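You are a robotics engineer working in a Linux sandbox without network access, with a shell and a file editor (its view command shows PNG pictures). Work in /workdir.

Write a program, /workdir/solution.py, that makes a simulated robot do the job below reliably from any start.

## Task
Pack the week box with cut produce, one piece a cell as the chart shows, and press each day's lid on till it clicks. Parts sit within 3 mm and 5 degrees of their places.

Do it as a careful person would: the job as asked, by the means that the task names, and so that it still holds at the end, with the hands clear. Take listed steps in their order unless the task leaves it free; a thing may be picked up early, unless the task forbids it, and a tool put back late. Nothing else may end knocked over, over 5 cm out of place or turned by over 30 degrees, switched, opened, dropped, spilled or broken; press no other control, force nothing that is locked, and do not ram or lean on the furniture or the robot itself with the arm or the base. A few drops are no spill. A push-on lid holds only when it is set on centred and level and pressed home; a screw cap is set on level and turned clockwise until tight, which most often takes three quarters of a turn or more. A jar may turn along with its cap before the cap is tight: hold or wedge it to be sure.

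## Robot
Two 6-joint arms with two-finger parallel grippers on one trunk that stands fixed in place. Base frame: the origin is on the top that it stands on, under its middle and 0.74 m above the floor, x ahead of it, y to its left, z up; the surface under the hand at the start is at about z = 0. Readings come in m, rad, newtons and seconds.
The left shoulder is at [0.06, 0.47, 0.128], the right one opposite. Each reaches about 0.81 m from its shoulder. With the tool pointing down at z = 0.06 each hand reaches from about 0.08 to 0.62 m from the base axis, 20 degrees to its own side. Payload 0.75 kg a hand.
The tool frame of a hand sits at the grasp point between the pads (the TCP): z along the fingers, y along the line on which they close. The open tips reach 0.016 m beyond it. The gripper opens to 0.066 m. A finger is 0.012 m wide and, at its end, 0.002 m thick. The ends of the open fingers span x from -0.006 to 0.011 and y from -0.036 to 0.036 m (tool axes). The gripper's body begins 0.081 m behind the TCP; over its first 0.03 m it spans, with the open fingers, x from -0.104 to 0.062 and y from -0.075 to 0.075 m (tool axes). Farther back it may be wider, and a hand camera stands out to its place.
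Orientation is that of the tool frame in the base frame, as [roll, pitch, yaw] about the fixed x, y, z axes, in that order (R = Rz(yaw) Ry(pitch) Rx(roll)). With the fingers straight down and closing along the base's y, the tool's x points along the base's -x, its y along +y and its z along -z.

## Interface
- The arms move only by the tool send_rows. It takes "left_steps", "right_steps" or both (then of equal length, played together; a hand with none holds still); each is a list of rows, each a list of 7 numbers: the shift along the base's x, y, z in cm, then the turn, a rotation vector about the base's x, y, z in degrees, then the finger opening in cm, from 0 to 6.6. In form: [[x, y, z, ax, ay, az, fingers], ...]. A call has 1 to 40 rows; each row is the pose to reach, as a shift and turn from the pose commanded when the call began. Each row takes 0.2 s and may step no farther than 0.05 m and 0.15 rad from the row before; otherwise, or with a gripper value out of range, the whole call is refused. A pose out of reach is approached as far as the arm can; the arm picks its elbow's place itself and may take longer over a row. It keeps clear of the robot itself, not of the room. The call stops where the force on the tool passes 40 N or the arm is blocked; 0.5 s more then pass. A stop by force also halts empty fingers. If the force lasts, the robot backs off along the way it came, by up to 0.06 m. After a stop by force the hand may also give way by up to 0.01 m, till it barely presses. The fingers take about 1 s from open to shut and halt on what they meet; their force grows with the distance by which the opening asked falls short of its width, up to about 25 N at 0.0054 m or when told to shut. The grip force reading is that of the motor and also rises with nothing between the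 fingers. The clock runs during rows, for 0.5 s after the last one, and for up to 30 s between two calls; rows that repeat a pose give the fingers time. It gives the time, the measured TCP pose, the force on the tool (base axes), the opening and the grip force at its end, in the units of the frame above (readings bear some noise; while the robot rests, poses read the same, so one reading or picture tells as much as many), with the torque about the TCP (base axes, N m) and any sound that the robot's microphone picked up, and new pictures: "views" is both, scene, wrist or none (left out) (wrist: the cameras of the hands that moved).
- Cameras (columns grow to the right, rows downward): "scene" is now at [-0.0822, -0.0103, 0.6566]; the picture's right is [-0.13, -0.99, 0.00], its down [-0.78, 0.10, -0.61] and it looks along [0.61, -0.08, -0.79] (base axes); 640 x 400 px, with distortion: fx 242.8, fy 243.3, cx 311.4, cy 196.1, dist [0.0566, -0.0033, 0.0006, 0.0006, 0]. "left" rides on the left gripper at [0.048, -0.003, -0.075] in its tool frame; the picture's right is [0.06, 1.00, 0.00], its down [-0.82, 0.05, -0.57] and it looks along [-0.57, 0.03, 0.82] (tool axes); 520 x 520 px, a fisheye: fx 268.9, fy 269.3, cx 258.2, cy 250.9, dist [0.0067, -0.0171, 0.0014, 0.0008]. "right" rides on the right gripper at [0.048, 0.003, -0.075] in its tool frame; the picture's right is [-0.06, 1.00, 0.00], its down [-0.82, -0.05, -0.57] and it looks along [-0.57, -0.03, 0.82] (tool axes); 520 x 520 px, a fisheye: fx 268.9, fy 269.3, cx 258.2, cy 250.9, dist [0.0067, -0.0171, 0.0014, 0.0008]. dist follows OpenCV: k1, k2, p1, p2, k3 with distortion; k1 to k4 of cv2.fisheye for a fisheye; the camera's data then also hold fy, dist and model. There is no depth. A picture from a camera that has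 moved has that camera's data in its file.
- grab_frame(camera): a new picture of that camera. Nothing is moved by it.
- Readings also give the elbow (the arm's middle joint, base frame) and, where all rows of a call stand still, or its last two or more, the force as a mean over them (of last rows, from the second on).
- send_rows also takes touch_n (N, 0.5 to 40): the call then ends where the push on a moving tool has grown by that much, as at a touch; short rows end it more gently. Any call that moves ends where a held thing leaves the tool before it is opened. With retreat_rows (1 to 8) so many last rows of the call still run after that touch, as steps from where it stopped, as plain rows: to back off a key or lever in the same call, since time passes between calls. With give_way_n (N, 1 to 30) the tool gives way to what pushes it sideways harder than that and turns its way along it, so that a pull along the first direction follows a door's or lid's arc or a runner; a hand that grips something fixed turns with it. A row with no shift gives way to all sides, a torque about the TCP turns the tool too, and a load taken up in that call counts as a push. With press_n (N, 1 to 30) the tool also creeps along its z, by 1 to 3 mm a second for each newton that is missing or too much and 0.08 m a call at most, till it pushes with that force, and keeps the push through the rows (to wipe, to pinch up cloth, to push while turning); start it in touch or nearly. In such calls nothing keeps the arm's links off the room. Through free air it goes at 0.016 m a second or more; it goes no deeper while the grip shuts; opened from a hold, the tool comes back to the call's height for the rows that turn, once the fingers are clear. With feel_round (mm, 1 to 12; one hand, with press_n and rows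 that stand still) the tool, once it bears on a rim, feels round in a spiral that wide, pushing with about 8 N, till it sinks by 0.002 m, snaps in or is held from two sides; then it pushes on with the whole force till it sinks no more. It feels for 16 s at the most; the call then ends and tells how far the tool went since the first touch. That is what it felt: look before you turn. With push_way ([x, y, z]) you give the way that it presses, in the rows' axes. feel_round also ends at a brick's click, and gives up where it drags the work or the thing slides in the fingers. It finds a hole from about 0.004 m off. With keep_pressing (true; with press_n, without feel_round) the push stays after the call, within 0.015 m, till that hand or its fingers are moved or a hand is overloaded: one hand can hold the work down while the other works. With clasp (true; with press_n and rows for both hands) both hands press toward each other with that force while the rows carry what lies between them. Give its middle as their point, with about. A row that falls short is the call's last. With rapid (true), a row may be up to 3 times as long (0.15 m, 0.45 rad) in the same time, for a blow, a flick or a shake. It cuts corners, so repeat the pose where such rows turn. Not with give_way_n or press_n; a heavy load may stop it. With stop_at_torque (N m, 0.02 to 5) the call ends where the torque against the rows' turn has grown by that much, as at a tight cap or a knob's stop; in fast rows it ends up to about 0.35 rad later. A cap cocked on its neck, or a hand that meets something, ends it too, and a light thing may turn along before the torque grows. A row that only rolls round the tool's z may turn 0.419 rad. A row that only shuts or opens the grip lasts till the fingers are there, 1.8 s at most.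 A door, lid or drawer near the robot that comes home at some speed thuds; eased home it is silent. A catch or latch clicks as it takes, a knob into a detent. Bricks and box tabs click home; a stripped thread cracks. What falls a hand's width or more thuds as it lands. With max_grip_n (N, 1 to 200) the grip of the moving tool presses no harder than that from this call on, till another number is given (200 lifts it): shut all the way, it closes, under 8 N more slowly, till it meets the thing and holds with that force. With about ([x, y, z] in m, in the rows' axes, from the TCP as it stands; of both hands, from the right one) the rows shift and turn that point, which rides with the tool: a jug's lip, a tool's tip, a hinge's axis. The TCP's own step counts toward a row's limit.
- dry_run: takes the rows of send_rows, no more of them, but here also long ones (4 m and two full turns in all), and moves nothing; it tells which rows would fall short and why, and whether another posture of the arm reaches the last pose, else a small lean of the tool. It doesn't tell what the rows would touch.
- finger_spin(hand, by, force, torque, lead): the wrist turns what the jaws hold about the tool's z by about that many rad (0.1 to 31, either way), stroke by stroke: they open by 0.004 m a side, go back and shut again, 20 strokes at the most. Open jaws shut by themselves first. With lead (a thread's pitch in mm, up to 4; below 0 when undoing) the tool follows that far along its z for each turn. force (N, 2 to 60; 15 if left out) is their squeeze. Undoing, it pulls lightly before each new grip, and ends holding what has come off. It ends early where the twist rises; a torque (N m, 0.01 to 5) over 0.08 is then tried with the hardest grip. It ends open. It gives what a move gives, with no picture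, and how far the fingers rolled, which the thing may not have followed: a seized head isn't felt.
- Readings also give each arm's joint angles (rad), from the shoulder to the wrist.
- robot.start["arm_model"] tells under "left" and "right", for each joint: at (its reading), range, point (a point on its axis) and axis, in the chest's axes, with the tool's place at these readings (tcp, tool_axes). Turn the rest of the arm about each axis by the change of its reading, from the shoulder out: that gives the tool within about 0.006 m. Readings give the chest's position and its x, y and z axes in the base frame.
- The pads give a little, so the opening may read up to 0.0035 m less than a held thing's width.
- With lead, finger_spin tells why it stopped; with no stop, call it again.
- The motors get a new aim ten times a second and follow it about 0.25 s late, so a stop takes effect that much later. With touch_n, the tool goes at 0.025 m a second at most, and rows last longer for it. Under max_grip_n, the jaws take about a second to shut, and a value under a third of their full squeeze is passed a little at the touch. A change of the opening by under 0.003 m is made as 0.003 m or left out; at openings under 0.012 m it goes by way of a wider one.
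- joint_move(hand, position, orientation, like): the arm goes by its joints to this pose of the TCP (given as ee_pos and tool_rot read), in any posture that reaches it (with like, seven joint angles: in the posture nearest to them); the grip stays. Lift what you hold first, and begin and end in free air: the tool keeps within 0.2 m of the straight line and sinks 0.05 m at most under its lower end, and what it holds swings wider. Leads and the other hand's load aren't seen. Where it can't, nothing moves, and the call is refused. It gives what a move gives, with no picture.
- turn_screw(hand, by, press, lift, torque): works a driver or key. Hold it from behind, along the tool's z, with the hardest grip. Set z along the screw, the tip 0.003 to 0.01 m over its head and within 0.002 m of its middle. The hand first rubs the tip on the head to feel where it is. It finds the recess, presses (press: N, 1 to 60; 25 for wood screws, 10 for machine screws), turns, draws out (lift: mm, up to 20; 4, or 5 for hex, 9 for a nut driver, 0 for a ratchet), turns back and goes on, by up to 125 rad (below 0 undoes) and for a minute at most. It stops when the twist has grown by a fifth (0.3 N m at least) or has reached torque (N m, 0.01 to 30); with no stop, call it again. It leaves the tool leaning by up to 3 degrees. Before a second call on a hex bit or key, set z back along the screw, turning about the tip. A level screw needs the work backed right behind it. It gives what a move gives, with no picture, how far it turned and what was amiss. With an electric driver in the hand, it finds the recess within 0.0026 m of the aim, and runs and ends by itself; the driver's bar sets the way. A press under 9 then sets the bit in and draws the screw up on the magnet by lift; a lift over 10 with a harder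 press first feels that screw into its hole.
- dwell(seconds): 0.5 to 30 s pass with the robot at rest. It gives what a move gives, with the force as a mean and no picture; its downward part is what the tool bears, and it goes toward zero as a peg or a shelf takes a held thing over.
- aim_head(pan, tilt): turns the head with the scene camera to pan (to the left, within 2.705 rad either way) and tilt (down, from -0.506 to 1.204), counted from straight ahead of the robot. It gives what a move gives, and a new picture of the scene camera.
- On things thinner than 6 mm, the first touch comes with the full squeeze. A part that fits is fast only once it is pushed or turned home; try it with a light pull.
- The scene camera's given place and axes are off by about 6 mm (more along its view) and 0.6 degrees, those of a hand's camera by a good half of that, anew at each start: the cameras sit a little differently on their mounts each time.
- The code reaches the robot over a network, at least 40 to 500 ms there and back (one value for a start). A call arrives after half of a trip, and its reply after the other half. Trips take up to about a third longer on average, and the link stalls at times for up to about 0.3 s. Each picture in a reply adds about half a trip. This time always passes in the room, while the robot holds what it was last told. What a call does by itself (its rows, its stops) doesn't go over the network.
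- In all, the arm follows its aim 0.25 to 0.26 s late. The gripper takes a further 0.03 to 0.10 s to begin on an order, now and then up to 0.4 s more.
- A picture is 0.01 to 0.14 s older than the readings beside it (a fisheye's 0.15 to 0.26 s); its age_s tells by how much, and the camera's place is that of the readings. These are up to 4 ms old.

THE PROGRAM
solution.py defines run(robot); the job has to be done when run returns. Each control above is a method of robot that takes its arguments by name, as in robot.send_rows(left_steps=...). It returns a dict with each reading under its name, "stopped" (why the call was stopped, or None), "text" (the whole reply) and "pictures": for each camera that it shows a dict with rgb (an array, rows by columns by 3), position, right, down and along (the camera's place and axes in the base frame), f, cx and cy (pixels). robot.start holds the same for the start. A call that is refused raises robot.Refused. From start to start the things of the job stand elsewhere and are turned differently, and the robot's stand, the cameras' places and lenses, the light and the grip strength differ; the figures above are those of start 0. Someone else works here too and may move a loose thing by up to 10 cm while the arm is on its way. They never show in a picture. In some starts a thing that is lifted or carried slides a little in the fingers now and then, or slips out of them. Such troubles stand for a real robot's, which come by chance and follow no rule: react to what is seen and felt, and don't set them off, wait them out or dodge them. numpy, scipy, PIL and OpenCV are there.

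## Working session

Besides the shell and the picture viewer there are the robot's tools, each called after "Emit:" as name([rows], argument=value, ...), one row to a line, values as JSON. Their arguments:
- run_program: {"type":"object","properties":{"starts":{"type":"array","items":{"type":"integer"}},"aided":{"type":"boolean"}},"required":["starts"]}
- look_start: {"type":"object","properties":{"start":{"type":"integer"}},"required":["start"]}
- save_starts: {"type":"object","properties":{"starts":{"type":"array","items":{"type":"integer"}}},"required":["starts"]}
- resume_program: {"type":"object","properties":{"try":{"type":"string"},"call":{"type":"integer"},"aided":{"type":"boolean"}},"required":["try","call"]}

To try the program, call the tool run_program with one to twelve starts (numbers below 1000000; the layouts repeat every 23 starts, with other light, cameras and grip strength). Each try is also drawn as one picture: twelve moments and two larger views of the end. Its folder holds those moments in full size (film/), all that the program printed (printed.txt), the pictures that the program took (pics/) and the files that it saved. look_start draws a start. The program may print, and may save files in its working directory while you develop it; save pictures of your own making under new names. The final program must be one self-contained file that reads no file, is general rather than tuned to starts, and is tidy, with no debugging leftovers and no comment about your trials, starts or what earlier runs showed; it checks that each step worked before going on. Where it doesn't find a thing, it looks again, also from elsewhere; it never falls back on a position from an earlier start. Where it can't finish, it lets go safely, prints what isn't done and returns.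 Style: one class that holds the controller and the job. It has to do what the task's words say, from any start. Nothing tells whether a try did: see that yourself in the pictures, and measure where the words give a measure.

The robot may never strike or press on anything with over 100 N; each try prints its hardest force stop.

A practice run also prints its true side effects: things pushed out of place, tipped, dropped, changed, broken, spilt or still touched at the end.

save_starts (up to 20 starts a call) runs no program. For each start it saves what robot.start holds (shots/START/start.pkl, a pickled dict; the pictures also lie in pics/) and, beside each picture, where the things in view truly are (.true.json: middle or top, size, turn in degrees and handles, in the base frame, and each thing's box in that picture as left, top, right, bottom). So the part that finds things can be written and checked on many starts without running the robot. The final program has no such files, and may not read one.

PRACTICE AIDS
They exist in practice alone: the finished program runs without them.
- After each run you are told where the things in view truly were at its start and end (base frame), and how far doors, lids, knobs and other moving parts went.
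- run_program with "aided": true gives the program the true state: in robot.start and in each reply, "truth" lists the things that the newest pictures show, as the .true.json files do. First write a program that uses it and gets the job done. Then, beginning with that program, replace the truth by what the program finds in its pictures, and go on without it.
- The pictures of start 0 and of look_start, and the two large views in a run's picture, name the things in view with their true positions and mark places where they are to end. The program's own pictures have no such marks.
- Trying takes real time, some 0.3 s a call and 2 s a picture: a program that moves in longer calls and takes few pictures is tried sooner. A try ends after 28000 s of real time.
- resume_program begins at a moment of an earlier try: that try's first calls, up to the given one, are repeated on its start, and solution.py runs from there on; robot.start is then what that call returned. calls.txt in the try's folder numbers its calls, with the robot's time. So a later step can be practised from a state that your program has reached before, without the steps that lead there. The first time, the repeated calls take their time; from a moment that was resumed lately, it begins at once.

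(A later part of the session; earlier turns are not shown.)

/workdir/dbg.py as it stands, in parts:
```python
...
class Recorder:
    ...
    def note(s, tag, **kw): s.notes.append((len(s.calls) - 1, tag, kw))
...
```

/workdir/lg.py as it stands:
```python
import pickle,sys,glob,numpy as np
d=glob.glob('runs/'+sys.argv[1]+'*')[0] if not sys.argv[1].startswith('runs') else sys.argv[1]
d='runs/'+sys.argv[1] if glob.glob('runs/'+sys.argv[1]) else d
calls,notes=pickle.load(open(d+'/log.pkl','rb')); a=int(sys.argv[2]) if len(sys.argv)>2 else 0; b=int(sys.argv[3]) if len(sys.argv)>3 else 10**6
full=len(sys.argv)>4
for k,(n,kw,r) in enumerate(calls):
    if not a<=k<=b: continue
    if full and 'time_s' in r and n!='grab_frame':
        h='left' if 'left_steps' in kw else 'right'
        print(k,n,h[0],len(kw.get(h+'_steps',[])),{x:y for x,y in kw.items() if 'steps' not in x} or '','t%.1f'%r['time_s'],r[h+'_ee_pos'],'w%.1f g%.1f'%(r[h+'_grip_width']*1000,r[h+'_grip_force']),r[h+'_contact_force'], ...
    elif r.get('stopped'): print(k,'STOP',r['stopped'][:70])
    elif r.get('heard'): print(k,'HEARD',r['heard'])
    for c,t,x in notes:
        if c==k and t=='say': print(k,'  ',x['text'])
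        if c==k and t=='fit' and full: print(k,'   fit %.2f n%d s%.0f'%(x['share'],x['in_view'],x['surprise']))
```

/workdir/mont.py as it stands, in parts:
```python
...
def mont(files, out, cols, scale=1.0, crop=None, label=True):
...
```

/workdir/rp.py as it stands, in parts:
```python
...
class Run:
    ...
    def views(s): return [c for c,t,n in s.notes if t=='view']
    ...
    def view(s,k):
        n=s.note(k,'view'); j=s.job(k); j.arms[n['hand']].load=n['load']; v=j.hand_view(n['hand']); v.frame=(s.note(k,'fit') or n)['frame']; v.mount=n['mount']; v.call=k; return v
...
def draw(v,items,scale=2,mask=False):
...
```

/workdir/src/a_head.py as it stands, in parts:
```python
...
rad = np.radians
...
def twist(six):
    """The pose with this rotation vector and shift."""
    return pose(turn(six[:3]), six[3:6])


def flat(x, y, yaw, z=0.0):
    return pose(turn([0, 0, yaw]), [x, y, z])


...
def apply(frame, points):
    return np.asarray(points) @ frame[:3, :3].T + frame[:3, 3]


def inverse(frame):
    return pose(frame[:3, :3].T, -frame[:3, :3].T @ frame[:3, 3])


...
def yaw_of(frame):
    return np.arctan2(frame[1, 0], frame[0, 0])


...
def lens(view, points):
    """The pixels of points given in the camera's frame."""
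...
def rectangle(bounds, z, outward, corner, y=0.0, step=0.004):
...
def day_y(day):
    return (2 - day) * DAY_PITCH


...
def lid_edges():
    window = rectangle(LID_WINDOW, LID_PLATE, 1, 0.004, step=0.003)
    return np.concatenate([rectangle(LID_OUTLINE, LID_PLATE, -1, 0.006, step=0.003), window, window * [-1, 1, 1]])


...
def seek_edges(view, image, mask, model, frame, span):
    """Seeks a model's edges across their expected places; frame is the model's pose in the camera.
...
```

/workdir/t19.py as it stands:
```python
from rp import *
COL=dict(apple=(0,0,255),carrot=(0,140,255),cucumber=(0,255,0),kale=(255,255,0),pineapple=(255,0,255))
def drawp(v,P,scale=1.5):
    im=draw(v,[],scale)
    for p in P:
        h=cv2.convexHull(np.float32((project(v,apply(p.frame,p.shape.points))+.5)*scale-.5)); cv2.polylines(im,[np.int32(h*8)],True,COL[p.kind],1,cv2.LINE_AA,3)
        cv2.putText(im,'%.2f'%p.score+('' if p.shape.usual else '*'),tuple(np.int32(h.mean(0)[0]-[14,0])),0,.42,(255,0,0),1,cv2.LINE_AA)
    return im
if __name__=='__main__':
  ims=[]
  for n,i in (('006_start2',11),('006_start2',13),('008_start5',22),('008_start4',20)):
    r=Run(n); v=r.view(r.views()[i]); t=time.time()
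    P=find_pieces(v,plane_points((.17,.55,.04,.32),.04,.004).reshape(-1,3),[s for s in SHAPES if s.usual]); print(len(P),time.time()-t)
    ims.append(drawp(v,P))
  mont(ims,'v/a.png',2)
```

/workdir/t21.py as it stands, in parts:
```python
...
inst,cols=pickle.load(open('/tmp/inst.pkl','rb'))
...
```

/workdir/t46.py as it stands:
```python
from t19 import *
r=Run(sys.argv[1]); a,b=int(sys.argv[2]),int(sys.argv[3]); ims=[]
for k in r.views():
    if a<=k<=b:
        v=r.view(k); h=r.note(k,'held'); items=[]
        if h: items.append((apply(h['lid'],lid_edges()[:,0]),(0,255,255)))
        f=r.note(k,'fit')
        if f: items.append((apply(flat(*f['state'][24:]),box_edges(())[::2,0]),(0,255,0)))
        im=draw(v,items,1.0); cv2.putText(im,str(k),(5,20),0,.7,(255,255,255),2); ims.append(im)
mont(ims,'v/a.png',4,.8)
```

Emit:
run_program(starts=[3,9], aided=true)

```text
start 3: the program ran to its end; ended at 316 s after 185 calls; force stops 0; side effects: none; picture: runs/014_start3/film.png
truly, at the start (base frame, m): week box middle [0.329, -0.162, 0.03], turned -89.0 degrees; kale floret middle [0.5, 0.261, 0.023], turned -84.0 degrees; cucumber round middle [0.435, 0.26, 0.024], turned -67.0 degrees; apple wedge middle [0.243, 0.256, 0.018], turned -66.0 degrees; carrot stub middle [0.372, 0.256, 0.019], turned -88.0 degrees; apple wedge middle [0.245, 0.183, 0.018], turned -107.0 degrees; pineapple cube middle [0.309, 0.254, 0.025], turned -88.0 degrees; pineapple cube middle [0.31, 0.183, 0.025], turned -65.0 degrees; kale floret middle [0.502, 0.19, 0.023], turned -90.0 degrees; cucumber round middle [0.438, 0.188, 0.024], turned -102.0 degrees; apple wedge middle [0.249, 0.111, 0.018], turned -107.0 degrees; carrot stub middle [0.373, 0.186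, 0.019], turned -110.0 degrees; kale floret middle [0.503, 0.116, 0.023], turned -106.0 degrees; cucumber round middle [0.438, 0.115, 0.024], turned -69.0 degrees; pineapple cube middle [0.309, 0.115, 0.025], turned -104.0 degrees; carrot stub middle [0.375, 0.116, 0.019], turned -69.0 degrees
truly, at the end (base frame, m): week box middle [0.334, -0.188, 0.03], turned -89.0 degrees; kale floret middle [0.5, 0.261, 0.023], turned -84.0 degrees; cucumber round middle [0.435, 0.26, 0.024], turned -67.0 degrees; apple wedge middle [0.243, 0.256, 0.018], turned -66.0 degrees; carrot stub middle [0.372, 0.256, 0.019], turned -88.0 degrees; apple wedge middle [0.245, 0.183, 0.018], turned -107.0 degrees; pineapple cube middle [0.309, 0.254, 0.025], turned -88.0 degrees; pineapple cube middle [0.31, 0.183, 0.025], turned -65.0 degrees; kale floret middle [0.502, 0.19, 0.023], turned -90.0 degrees; cucumber round middle [0.438, 0.188, 0.024], turned -102.0 degrees; apple wedge middle [0.249, 0.111, 0.018], turned -107.0 degrees; carrot stub middle [0.373, 0.186, 0.019], turned -110.0 degrees; kale floret middle [0.503, 0.116, 0.023], turned -106.0 degrees; cucumber round middle [0.438, 0.115, 0.024], turned -69.0 degrees; pineapple cube middle [0.309, 0.115, 0.025], turned -104.0 degrees; carrot stub middle [0.375, 0.116, 0.019], turned -69.0 degrees
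0 5 315.6 186

start 9: the program ran to its end; ended at 289 s after 152 calls; force stops 0; side effects: none; picture: runs/014_start9/film.png
truly, at the start (base frame, m): week box middle [0.334, -0.258, 0.03], turned -87.0 degrees; kale floret middle [0.478, 0.153, 0.023], turned -87.0 degrees; cucumber round middle [0.412, 0.155, 0.024], turned -70.0 degrees; apple wedge middle [0.22, 0.161, 0.018], turned -69.0 degrees; carrot stub middle [0.349, 0.154, 0.019], turned -91.0 degrees; apple wedge middle [0.219, 0.087, 0.018], turned -110.0 degrees; pineapple cube middle [0.286, 0.156, 0.025], turned -91.0 degrees; pineapple cube middle [0.284, 0.085, 0.025], turned -68.0 degrees; kale floret middle [0.476, 0.081, 0.023], turned -93.0 degrees; cucumber round middle [0.412, 0.083, 0.024], turned -105.0 degrees; apple wedge middle [0.219, 0.016, 0.018], turned -110.0 degrees; carrot stub middle [0.347, 0.084, 0.019], turned -113.0 degrees; kale floret middle [0.473, 0.008, 0.023], turned -109.0 degrees; cucumber round middle [0.408, 0.01, 0.024], turned -72.0 degrees; pineapple cube middle [0.279, 0.016, 0.025], turned -107.0 degrees; carrot stub middle [0.345, 0.014, 0.019], turned -71.0 degrees
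truly, at the end (base frame, m): week box middle [0.334, -0.258, 0.03], turned -87.0 degrees; kale floret middle [0.478, 0.153, 0.023], turned -87.0 degrees; cucumber round middle [0.412, 0.155, 0.024], turned -70.0 degrees; apple wedge middle [0.22, 0.161, 0.018], turned -69.0 degrees; carrot stub middle [0.349, 0.154, 0.019], turned -91.0 degrees; apple wedge middle [0.219, 0.087, 0.018], turned -110.0 degrees; pineapple cube middle [0.286, 0.156, 0.025], turned -91.0 degrees; pineapple cube middle [0.284, 0.085, 0.025], turned -68.0 degrees; kale floret middle [0.476, 0.081, 0.023], turned -93.0 degrees; cucumber round middle [0.412, 0.083, 0.024], turned -105.0 degrees; apple wedge middle [0.219, 0.016, 0.018], turned -110.0 degrees; carrot stub middle [0.347, 0.084, 0.019], turned -113.0 degrees; kale floret middle [0.473, 0.008, 0.023], turned -109.0 degrees; cucumber round middle [0.408, 0.01, 0.024], turned -72.0 degrees; pineapple cube middle [0.279, 0.016, 0.025], turned -107.0 degrees; carrot stub middle [0.345, 0.014, 0.019], turned -71.0 degrees
0 5 289.1 153
```

```bash
cd /workdir && python3 lg.py 014_start3 | grep -v "in hand"; python3 lg.py 014_start9 | grep -v "in hand" | head -60
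```

```text
19    spot 0 [  3.   4.  50.  10. -15.  -2.]
21    spot 0 [ 1.  3.  1. -0. -0. -1.]
23    spot 0 [-0.  2. -1. -0.  0. -0.]
29    aim 0 True [ -5.6   0.2  -3.6   1.2  -1.5 -42.4]
32    aim 0 False [  2.3  -1.1   1.5   0.7   1.  -10.6]
40 HEARD snap
47    spot 1 [  1.   1.  12.   2. -11.  -0.]
49    spot 1 [ 4.  5.  1.  0.  0. -0.]
51    spot 1 [ 1. -2.  9.  1.  0.  1.]
57    aim 1 True [ -2.7   8.7   1.5   4.6  -3.7 -33.2]
60    aim 1 True [ -2.  -10.6   2.6  -0.2   0.2  -9.8]
66 HEARD snap
73    spot 2 [ -4.   2. -18.   4. -13.  -2.]
75    spot 2 [ 4.  2.  1.  0.  1. -1.]
77    spot 2 [-2.  3.  2.  0. -0. -0.]
83    aim 2 True [  7.6 -11.    9.2   2.1  -2.7 -40.8]
85    aim 2 True [  4.7   3.5   0.9   0.2 -66.4  -9. ]
96    aim 2 True [-10.3 -18.4   1.7   3.6  64.9 -42.9]
98    aim 2 True [  5.5  -1.9  -0.6  -0.8   1.9 -43.1]
100    aim 2 True [ -0.3  50.7  11.3  -0.6   0.7 -14. ]
105 HEARD snap
112    spot 3 [ -0.   3.  23.   4. -13.   0.]
114    spot 3 [ 3.  4.  1.  0.  0. -1.]
116    spot 3 [ 2.  3.  2.  0.  0. -1.]
122    aim 3 True [ -1.2 -14.8  -0.6  -1.2   0.5 -35.8]
124    aim 3 True [ -6.2  -2.2  -1.6   1.   -0.2 -10.5]
131 HEARD snap
138    spot 4 [  2.   4. -30.  11. -11.  -1.]
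140    spot 4 [-0.  3. -2. -0. -0. -2.]
142    spot 4 [ 1.  4.  1. -0.  0. -0.]
147    aim 4 False [  2.6 -11.8   8.6  -1.6   0.8 -38.6]
149    aim 4 True [ -4.6  13.7  -4.5  -0.2  -2.3 -90.6]
153    aim 4 False [ -2.1 -10.1   0.9  -1.    0.7 -10.4]
162    aim 4 False [  6.  -10.8   5.3   0.1   0.4 -46.1]
164    aim 4 True [  0.4  -0.7   2.   -0.9  -1.4 -88.5]
166    aim 4 False [ -1.9  29.7   2.2  -0.3   0.5 -13. ]
173 HEARD snap
174    aim 4 False [  5.9 -13.5   1.7   1.9   2.4 -35.3]
176    aim 4 False [ 19.   23.5  -9.9   0.2   3.8 -85.5]
178    aim 4 False [  3.8   7.8   2.9   0.    1.  -89.3]
180    aim 4 False [  5.4 -11.2   3.7  -1.1   0.  -89. ]
182 HEARD thud
21    spot 0 [  2.  -2. -14.  14.  -2.   4.]
23    spot 0 [ 0.  1. -0.  0. -0. -1.]
25    spot 0 [-3. -1. -0.  0. -0. -1.]
31    aim 0 True [  1.2  -6.   -7.7   5.4   0.2 -40.3]
34    aim 0 False [  2.3   3.4   0.7   0.6  -0.7 -11.1]
37 HEARD snap
44    spot 1 [  -0.   -0. 2846.   -6.   -4.    2.]
46    spot 1 [ 1. -1. -1.  0. -0. -0.]
48    spot 1 [-1.  1.  1. -0.  0. -1.]
58    aim 1 True [  5.9   4.1   3.    7.5  -8.9 -32.4]
60    aim 1 True [ -0.6   6.2   8.6   6.9  -7.7 -44.9]
62    aim 1 True [  3.1   4.6   7.7   4.8  -5.3 -44. ]
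66    aim 1 True [ -5.8   6.8   2.4  -0.6  -0.1 -12.2]
70 HEARD snap
77    spot 2 [-2. -1. 25. 12. -3.  2.]
79    spot 2 [ 2.  1. -0.  0. -0. -0.]
81    spot 2 [ 0.  2. -2. -0. -0. -1.]
87    aim 2 True [  7.4  -1.7  -2.6   3.1  -2.1 -38.8]
90    aim 2 True [  1.5  -5.5   1.7   0.7  -0.8 -11. ]
95 HEARD snap
102    spot 3 [  -2.   -4. 3090.    9.   -4.    2.]
104    spot 3 [ 1.  1. -0. -0. -0. -0.]
106    spot 3 [-2.  0. -2.  1. -1. -1.]
112    aim 3 True [ 12.7  -8.2   3.    5.3  -2.5 -35.2]
115    aim 3 True [  8.2   4.    8.3   1.1  -0.5 -10.8]
120 HEARD snap
127    spot 4 [-1.  0. 40.  8.  0.  1.]
129    spot 4 [ 1.  3. -1.  0. -0. -1.]
131    spot 4 [ 7.  4.  1.  0. -1. -0.]
138    aim 4 True [ -1.6 -10.6   3.   -3.1  -2.3 -48.8]
143    aim 4 False [  3.8   1.7   3.5   0.5  -0.4 -11.7]
146 HEARD snap
```

View /workdir/runs/014_start3/film.png

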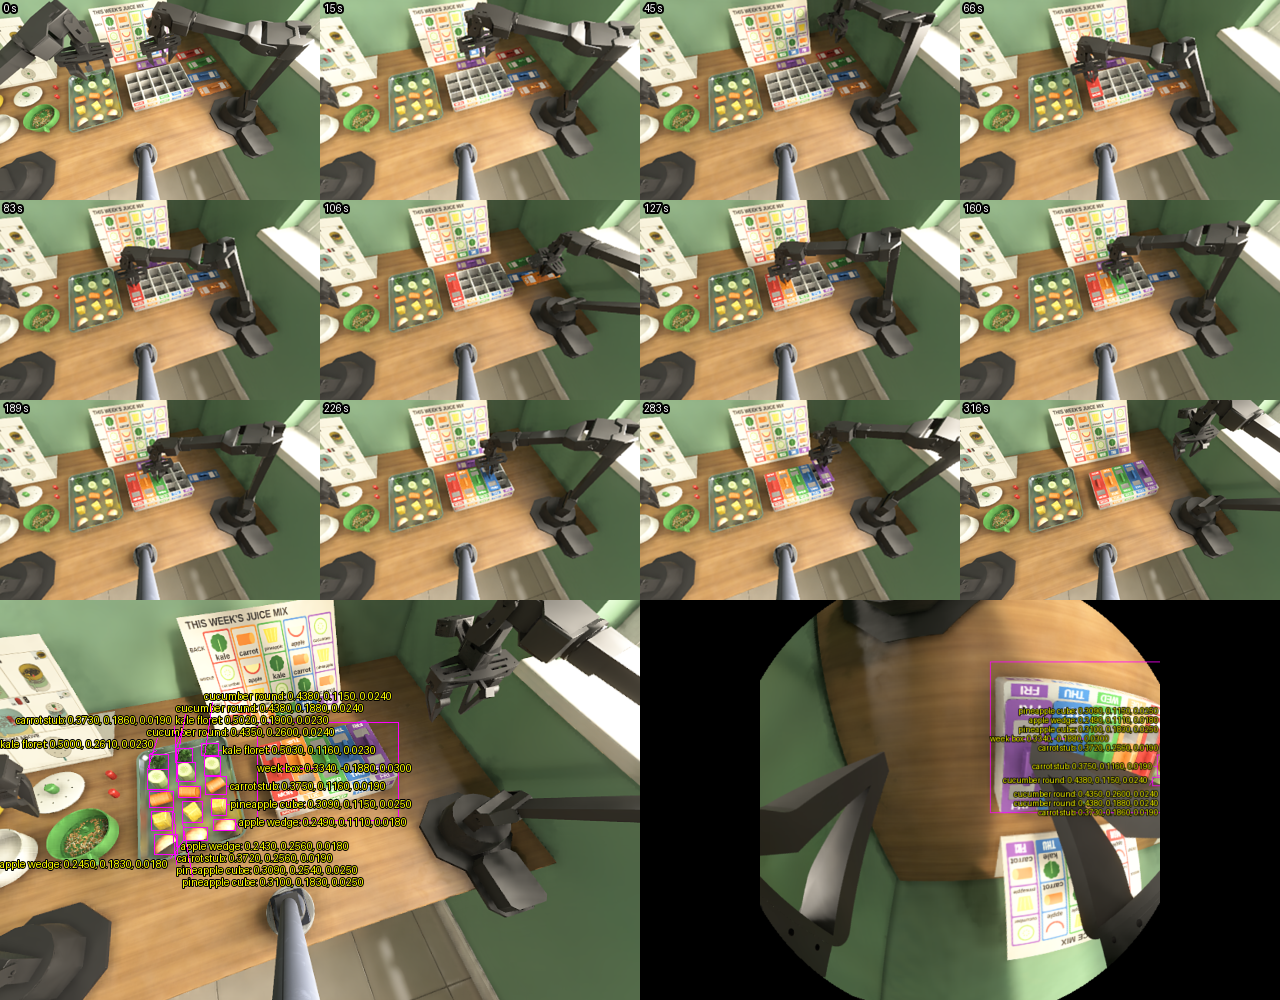

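```bash
cd /workdir && python3 lg.py 014_start3 29 42 f | cut -c1-150; python3 lg.py 014_start3 60 67 f | cut -c1-150;  python3 lg.py 014_start3 124 132 f | cut -c1-150; python3 lg.py 014_start3 147 174 f | cut -c1-150; python3 t46.py 014_start3 147 174
```

```text
29    fit 0.85 n240 s0
29    in hand [ 2.9 -0.9  0.4  0.5 -0.  -0. ]
29    aim 0 True [ -5.6   0.2  -3.6   1.2  -1.5 -42.4]
30 send_rows r 6  t67.7 [0.3364, -0.0307, 0.0993] w11.0 g20.9 [1.9, 4.2, 0.9]  
31 send_rows r 4  t69.1 [0.3363, -0.0302, 0.0969] w11.0 g20.7 [-2.3, -4.2, -2.1]  
32    in hand [ 1.3 -1.9 -0.9  0.5 -0.1  0.1]
32    aim 0 False [  2.3  -1.1   1.5   0.7   1.  -10.6]
33 send_rows r 4  t70.7 [0.3361, -0.0285, 0.0959] w11.0 g21.3 [2.9, 3.4, 0.9]  
34 send_rows r 4  t72.2 [0.3364, -0.0281, 0.0955] w11.0 g21.6 [-0.8, -0.5, -1.8]  
35 send_rows r 4  t73.6 [0.3367, -0.0283, 0.0992] w11.0 g21.0 [3.3, 4.5, -0.2]  
36 send_rows r 4  t75.0 [0.3365, -0.0287, 0.098] w11.0 g21.0 [1.5, 1.2, 0.1]  
37 send_rows r 6  t76.7 [0.336, -0.0282, 0.0868] w11.0 g20.9 [-2.2, -3.7, 0.8]  
38 send_rows r 5  t78.3 [0.336, -0.0281, 0.0867] w11.0 g21.2 [3.7, 5.1, 8.0]  
39 send_rows r 5  t79.9 [0.336, -0.0281, 0.0865] w11.0 g21.5 [1.9, 2.4, 13.5]  
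40 send_rows r 5  t81.4 [0.3358, -0.0285, 0.0855] w11.0 g21.3 [-0.7, -0.8, 17.8]  snap
41 send_rows r 4  t82.8 [0.3359, -0.0286, 0.0857] w11.0 g22.0 [3.3, 3.3, 2.5]  
42 send_rows r 5  t84.6 [0.335, -0.028, 0.0859] w30.1 g0.1 [0.3, 0.9, 0.2]  
60    fit 0.74 n206 s3
60    in hand [ 3.8 -3.8 -2.7 -1.  -0.  -1.9]
60    aim 1 True [ -2.  -10.6   2.6  -0.2   0.2  -9.8]
61 send_rows r 4  t118.7 [0.3404, -0.0948, 0.0985] w11.0 g21.1 [1.2, 0.8, -1.2]  
62 send_rows r 4  t120.0 [0.3388, -0.0944, 0.0987] w11.0 g21.4 [0.4, 0.6, -2.8]  
63 send_rows r 6  t122.0 [0.3377, -0.0939, 0.0884] w11.0 g21.2 [5.5, 6.8, -0.7]  
64 send_rows r 5  t123.5 [0.338, -0.0935, 0.0881] w11.0 g21.2 [3.2, 3.2, 7.2]  
65 send_rows r 5  t125.1 [0.338, -0.0936, 0.0879] w11.0 g20.9 [0.4, -1.0, 13.8]  
66 send_rows r 5  t126.7 [0.3382, -0.0936, 0.087] w11.0 g21.5 [-3.1, -5.6, 18.6]  snap
67 send_rows r 4  t128.0 [0.3383, -0.0937, 0.0873] w11.0 g21.1 [0.2, -0.8, -3.0]  
124    fit 0.59 n197 s3
124    in hand [ 3.  10.6 -2.2  0.  -0.1 -5.2]
124    aim 3 True [ -6.2  -2.2  -1.6   1.   -0.2 -10.5]
125 send_rows r 4  t223.5 [0.3377, -0.2239, 0.1007] w11.0 g21.7 [2.5, 1.2, -0.6]  
126 send_rows r 4  t224.9 [0.3374, -0.2243, 0.1003] w11.0 g22.2 [-1.7, -1.2, -0.3]  
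127 send_rows r 4  t226.2 [0.3382, -0.2236, 0.1006] w11.0 g21.5 [3.6, 3.3, -0.7]  
128 send_rows r 4  t227.6 [0.3384, -0.224, 0.1009] w11.0 g22.1 [-0.7, -0.9, -0.7]  
129 send_rows r 6  t229.4 [0.3389, -0.2244, 0.0903] w11.0 g21.8 [-0.2, -1.1, -1.9]  
130 send_rows r 5  t230.9 [0.339, -0.2241, 0.0899] w11.0 g22.4 [-0.8, 0.1, 10.6]  
131 send_rows r 5  t232.5 [0.3388, -0.2242, 0.0889] w11.0 g22.0 [-7.1, -6.6, 19.1]  snap
132 send_rows r 4  t233.9 [0.3389, -0.2243, 0.0892] w11.0 g22.2 [-3.2, -2.0, -4.4]  
147    in hand [-2.6 12.  -7.7 -1.   0.1 -4.3]
147    aim 4 False [  2.6 -11.8   8.6  -1.6   0.8 -38.6]
148 send_rows r 5  t264.4 [0.3435, -0.2875, 0.1799] w11.0 g21.7 [-1.4, -0.7, -2.2]  
149    fit 0.56 n538 s14
149    in hand [-2.9 -5.2 -2.1 -2.9 -0.1 -4.8]
149    aim 4 True [ -4.6  13.7  -4.5  -0.2  -2.3 -90.6]
150 send_rows r 10  t267.3 [0.3431, -0.2913, 0.1004] w11.0 g21.6 [3.9, 1.7, -0.2]  
151 send_rows r 4  t268.7 [0.3439, -0.2923, 0.0995] w11.0 g22.0 [0.8, -0.1, -2.2]  
152 send_rows r 4  t270.1 [0.3437, -0.2913, 0.0994] w11.0 g21.5 [0.9, 0.7, -1.0]  
153    in hand [-0.1  2.8 -1.1 -0.9 -0.1 -4.5]
153    aim 4 False [ -2.1 -10.1   0.9  -1.    0.7 -10.4]
154 send_rows r 4  t271.8 [0.3427, -0.2899, 0.102] w11.0 g21.6 [-0.5, -0.6, -1.6]  
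155 send_rows r 4  t273.2 [0.3419, -0.2911, 0.0998] w11.0 g22.0 [1.8, 1.3, -0.8]  
156 send_rows r 6  t275.0 [0.3434, -0.2899, 0.0909] w11.0 g22.2 [0.6, 1.4, -1.3]  
157 send_rows r 5  t276.5 [0.3444, -0.2897, 0.0903] w11.0 g21.3 [1.1, 0.8, 12.4]  
158 send_rows r 5  t278.1 [0.3448, -0.2895, 0.09] w11.0 g21.5 [-3.8, -4.7, 21.9]  
159 send_rows r 5  t279.6 [0.3462, -0.2894, 0.0866] w11.0 g20.9 [-6.2, -5.7, 22.9]  
160 send_rows r 5  t281.2 [0.3476, -0.2893, 0.0842] w11.0 g22.1 [-5.7, -4.8, 30.7]  
161 send_rows r 7  t283.2 [0.3433, -0.2904, 0.1296] w11.0 g21.0 [-6.2, -2.7, -2.3]  
162    in hand [-5.6 15.6 -5.5 -2.5 -0.2  1. ]
162    aim 4 False [  6.  -10.8   5.3   0.1   0.4 -46.1]
163 send_rows r 5  t285.6 [0.3436, -0.2889, 0.1719] w11.0 g21.4 [2.2, 1.0, 0.1]  
164    fit 0.58 n481 s6
164    in hand [-5.3 15.8 -4.9 -2.6 -0.2  0.9]
164    aim 4 True [  0.4  -0.7   2.   -0.9  -1.4 -88.5]
165 send_rows r 10  t288.6 [0.3443, -0.2919, 0.0953] w11.0 g21.0 [4.4, 3.0, -0.9]  
166    in hand [ -2.4 -15.8  -6.8  -2.4  -0.2   2. ]
166    aim 4 False [ -1.9  29.7   2.2  -0.3   0.5 -13. ]
167 send_rows r 4  t290.2 [0.3433, -0.291, 0.0919] w11.0 g20.7 [2.8, 2.3, -1.3]  
168 send_rows r 4  t291.6 [0.3447, -0.2911, 0.0963] w11.0 g21.5 [-0.4, -0.6, 1.5]  
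169 send_rows r 4  t293.0 [0.3443, -0.2911, 0.0921] w11.0 g21.8 [0.9, 0.6, -1.1]  
170 send_rows r 5  t294.6 [0.3446, -0.2914, 0.0859] w11.2 g22.6 [-1.8, -1.2, 7.3]  
171 send_rows r 5  t296.1 [0.3449, -0.2912, 0.0857] w11.2 g22.2 [-2.8, -0.4, 19.2]  
172 send_rows r 5  t297.7 [0.3453, -0.2906, 0.0853] w11.2 g21.8 [-8.2, -4.1, 35.7]  
173 send_rows r 7  t299.7 [0.3419, -0.2923, 0.1177] w11.8 g24.8 [-4.6, -2.2, -6.7]  snap
174    in hand [ 1.6 -8.8 -8.9 -2.1 -0.7  1.7]
174    aim 4 False [  5.9 -13.5   1.7   1.9   2.4 -35.3]
```

View /workdir/v/a.png

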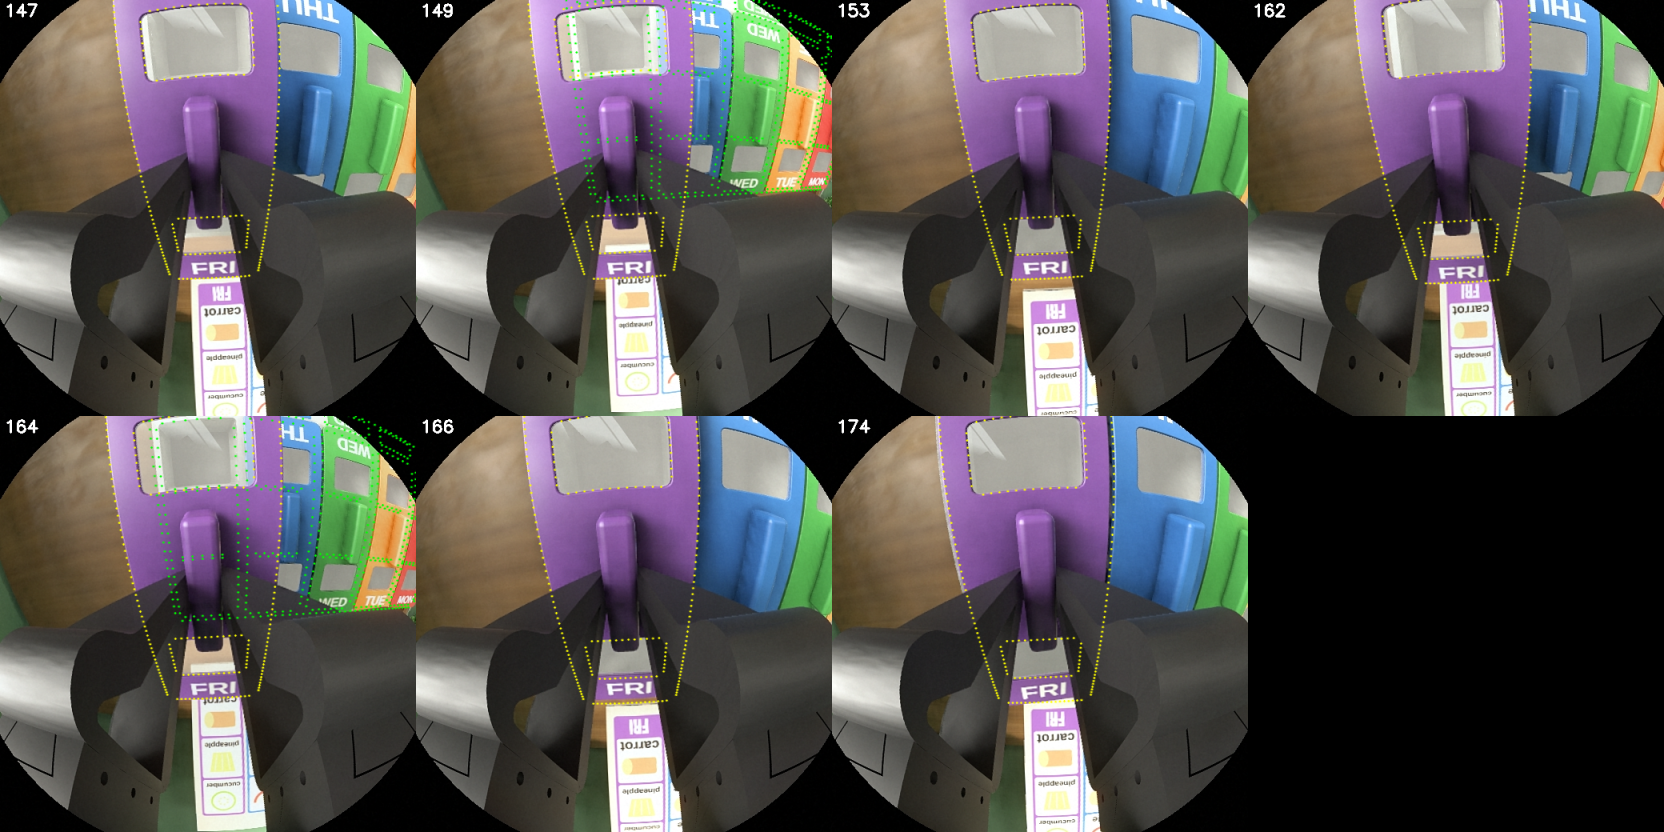

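```bash
cd /workdir && cat > t49.py <<'E'
from t19 import *
ims=[]
for n,k in (('014_start3',153),('014_start3',149),('014_start3',140),('014_start9',104)):
    r=Run(n); v=r.view(k); h=r.note(k,'held')
    im=draw(v,[(apply(h['lid'],lid_edges()[::2,0]),(0,255,255))],3); ims.append(im[:1100,360:1260])
mont(ims,'v/a.png',2,.9)
E
python3 t49.py
```

```text
(no output)
```

View /workdir/v/a.png

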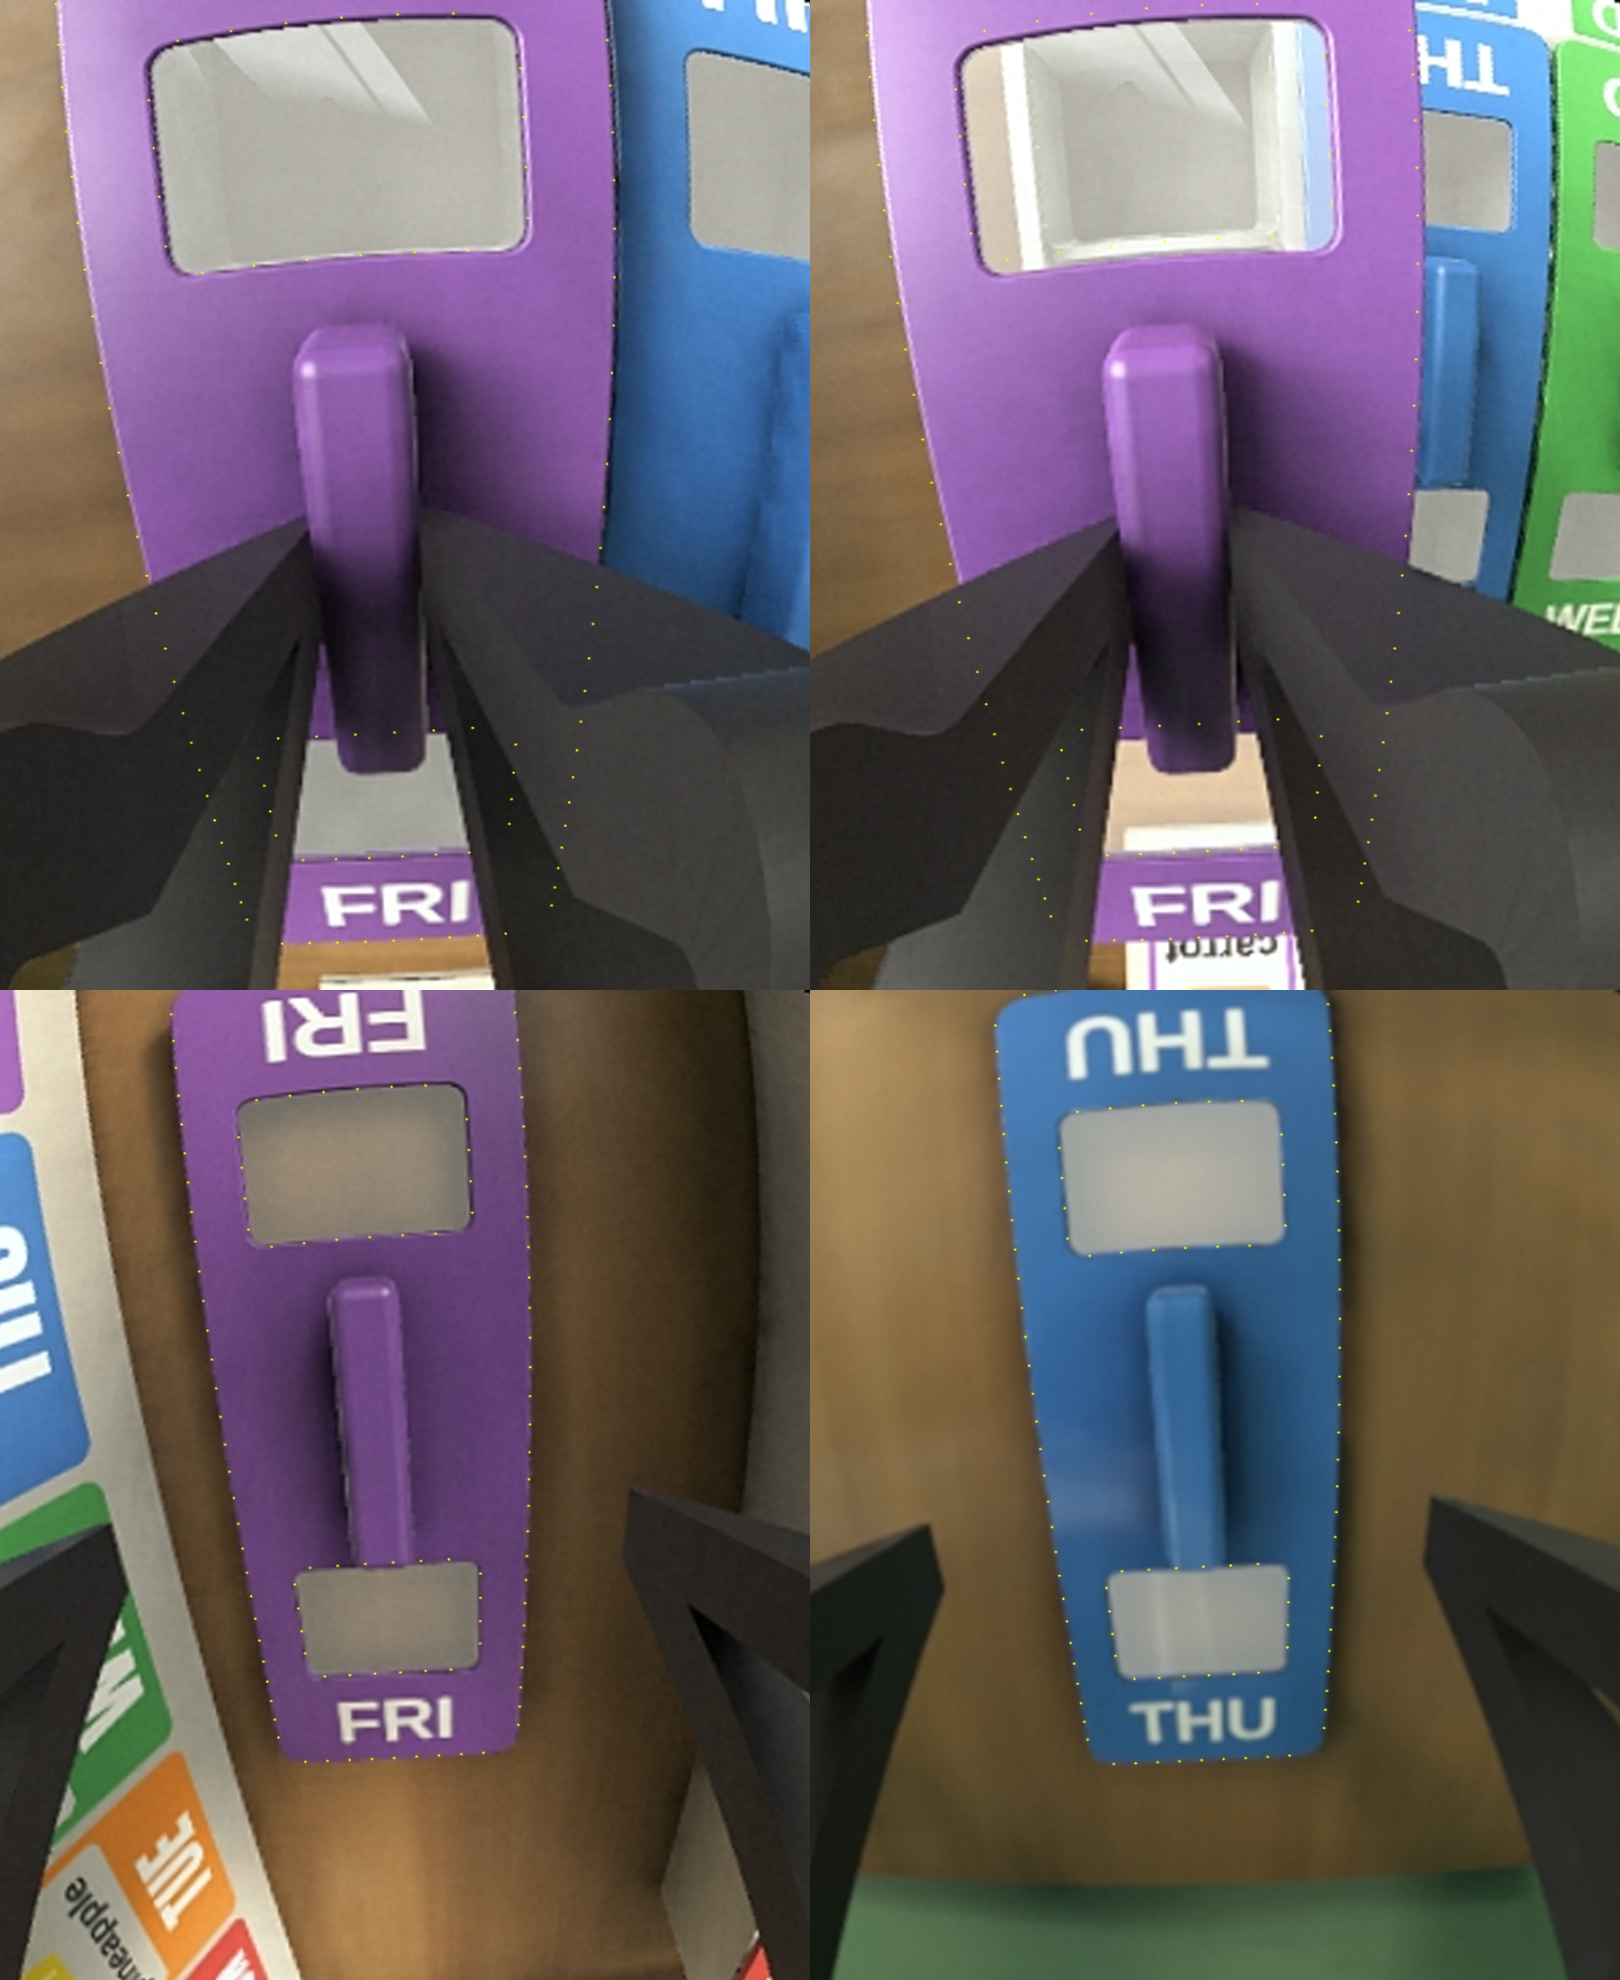

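```bash
cd /workdir && cat > t50.py <<'E'
from t19 import *
from scipy.optimize import least_squares
def model(t):
    L,W,x0,x1,w,zp,dw=t[:7]
    win=rectangle((.035,.065,-.021,.021),0,1,.005,step=.003); out=rectangle((-.093,.093,-.0315,.0315),0,-1,.007,step=.004)
    win[:,0,0]=x0+(win[:,0,0]-.035)/.03*(x1-x0); win[:,0,1]*=w/.021; win[:,0,2]=-dw; out[:,0,0]*=L/.093; out[:,0,1]*=W/.0315
    return np.concatenate([out,win,win*[-1,1,1]])
t0=np.array([.093,.0315,.035,.065,.021,.009,0,.065])
obs=[]; inst={}; views=[]
for n in ('014_start3','014_start9'):
    r=Run(n); day=None; closed=[]
    for c,t,x in r.notes:
        if t=='state': closed=sorted(x['closed'])
        if t=='say' and x['text'].startswith('spot'):
            day=int(x['text'].split()[1]); lid=r.note(c,'held')['lid']; v=r.view(c)
            if (n,day) not in inst: inst[n,day]=flat(*lid[:2,3],yaw_of(lid))
            views.append((v,[((n,day),0)]))
        if t=='fit' and c>30 and r.note(c,'view')['load'] is None and day is not None and not (n=='014_start3' and day>=2):
            v=r.view(c); B=flat(*x['state'][24:])
            for d in range(day+1): inst.setdefault((n,d,'s'),B@flat(0,day_y(d),0))
            views.append((v,[((n,d,'s'),1) for d in range(max(day-1,0),day+1)]))
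keys=list(inst); N=8+3*len(keys)
def frames(p,i,key,seated):
    k=8+3*keys.index(key); c=p[N+7*i:N+7*i+6]
    return inverse(views[i][0].frame@twist(c))@inst[key]@flat(*p[k:k+3],p[7] if seated else p[5])
p=np.r_[t0,np.zeros(3*len(keys)+7*len(views))]
for v,_ in views: v.chroma=1.5*(v.log-v.log.mean(2,keepdims=True))
for span in (5,3,2):
    obs=[]; M=model(p)
    for i,(v,items) in enumerate(views):
        for key,seated in items:
            F=frames(p,i,key,seated); off,st,iv,sl=seek_edges(v,v.chroma,v.mask,M,F,span)
            px=lens(v,apply(F,M[:,0])); al=lens(v,apply(F,M[:,0]+1e-5*M[:,1]))-px; dk=lens(v,apply(F,M[:,0]+1e-5*M[:,2]))-px
            ac=np.stack([al[:,1],-al[:,0]],1); ac/=np.linalg.norm(ac,axis=1,keepdims=True); ac*=np.sign((ac*dk).sum(1))[:,None]
            ok=st>.5; obs.append((i,key,seated,ok,(px+off[:,None]*ac)[ok],ac[ok]))
    def res(p):
        M=model(p); out=[]
        for i,key,seated,ok,q,ac in obs: out.append(((q-lens(views[i][0],apply(frames(p,i,key,seated),M[ok,0])))*ac).sum(1)-p[N+7*i+6])
        out.append((p[N:].reshape(-1,7)/np.r_[rad([.2]*3),.0006,.0006,.0006,.3]).ravel()*2)
        return np.concatenate(out)
    s=least_squares(res,p,loss='soft_l1',f_scale=.5,x_scale=np.r_[[.001]*N,np.tile([.001]*6+[1],len(views))],max_nfev=6); p=s.x
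    print(span,(p[:8]*1000).round(2),np.median(np.abs(s.fun)),len(s.fun))
print('bloom',p[N+6::7].round(2))
for k,key in enumerate(keys):
    if len(key)==3: print(key,(p[8+3*k:11+3*k]*1000).round(1))
E
time python3 t50.py
```

```text
5 [94.02 32.33 35.73 65.88 21.07  7.91  0.15 62.41] 0.36009916785329976 7045
3 [94.38 32.33 35.73 66.   21.16  7.47 -0.06 62.03] 0.2895246899446964 7046
2 [94.44 32.35 35.73 66.04 21.19  7.37 -0.08 61.91] 0.27571072173958644 7023
bloom [ 0.24  0.12  0.03  0.09 -0.07 -0.11 -0.01 -0.24  0.27  0.15  0.01  0.15  0.17  0.07 -0.05 -0.07 -0.09 -0.06  0.03  0.06  0.24 -0.03 -0.03  0.01 -0.22  0.06  0.07  0.06 -0.27  0.04  0.03  0.05 -0.26
 -0.26 -0.25 -0.18 -0.38]
('014_start3', 0, 's') [-0.2 -0.2 -0.2]
('014_start3', 1, 's') [ 0.4  0.4 -0.1]
('014_start9', 0, 's') [-0.1 -0.9 -0.2]
('014_start9', 1, 's') [-0.  -0.4 -0.1]
('014_start9', 2, 's') [ 0.1 -0.2 -0.2]
('014_start9', 3, 's') [ 0.3  0.2 -0.2]
('014_start9', 4, 's') [ 0.2  1.5 -0.1]
real	0m31.629s
user	0m33.827s
sys	0m1.171s
```

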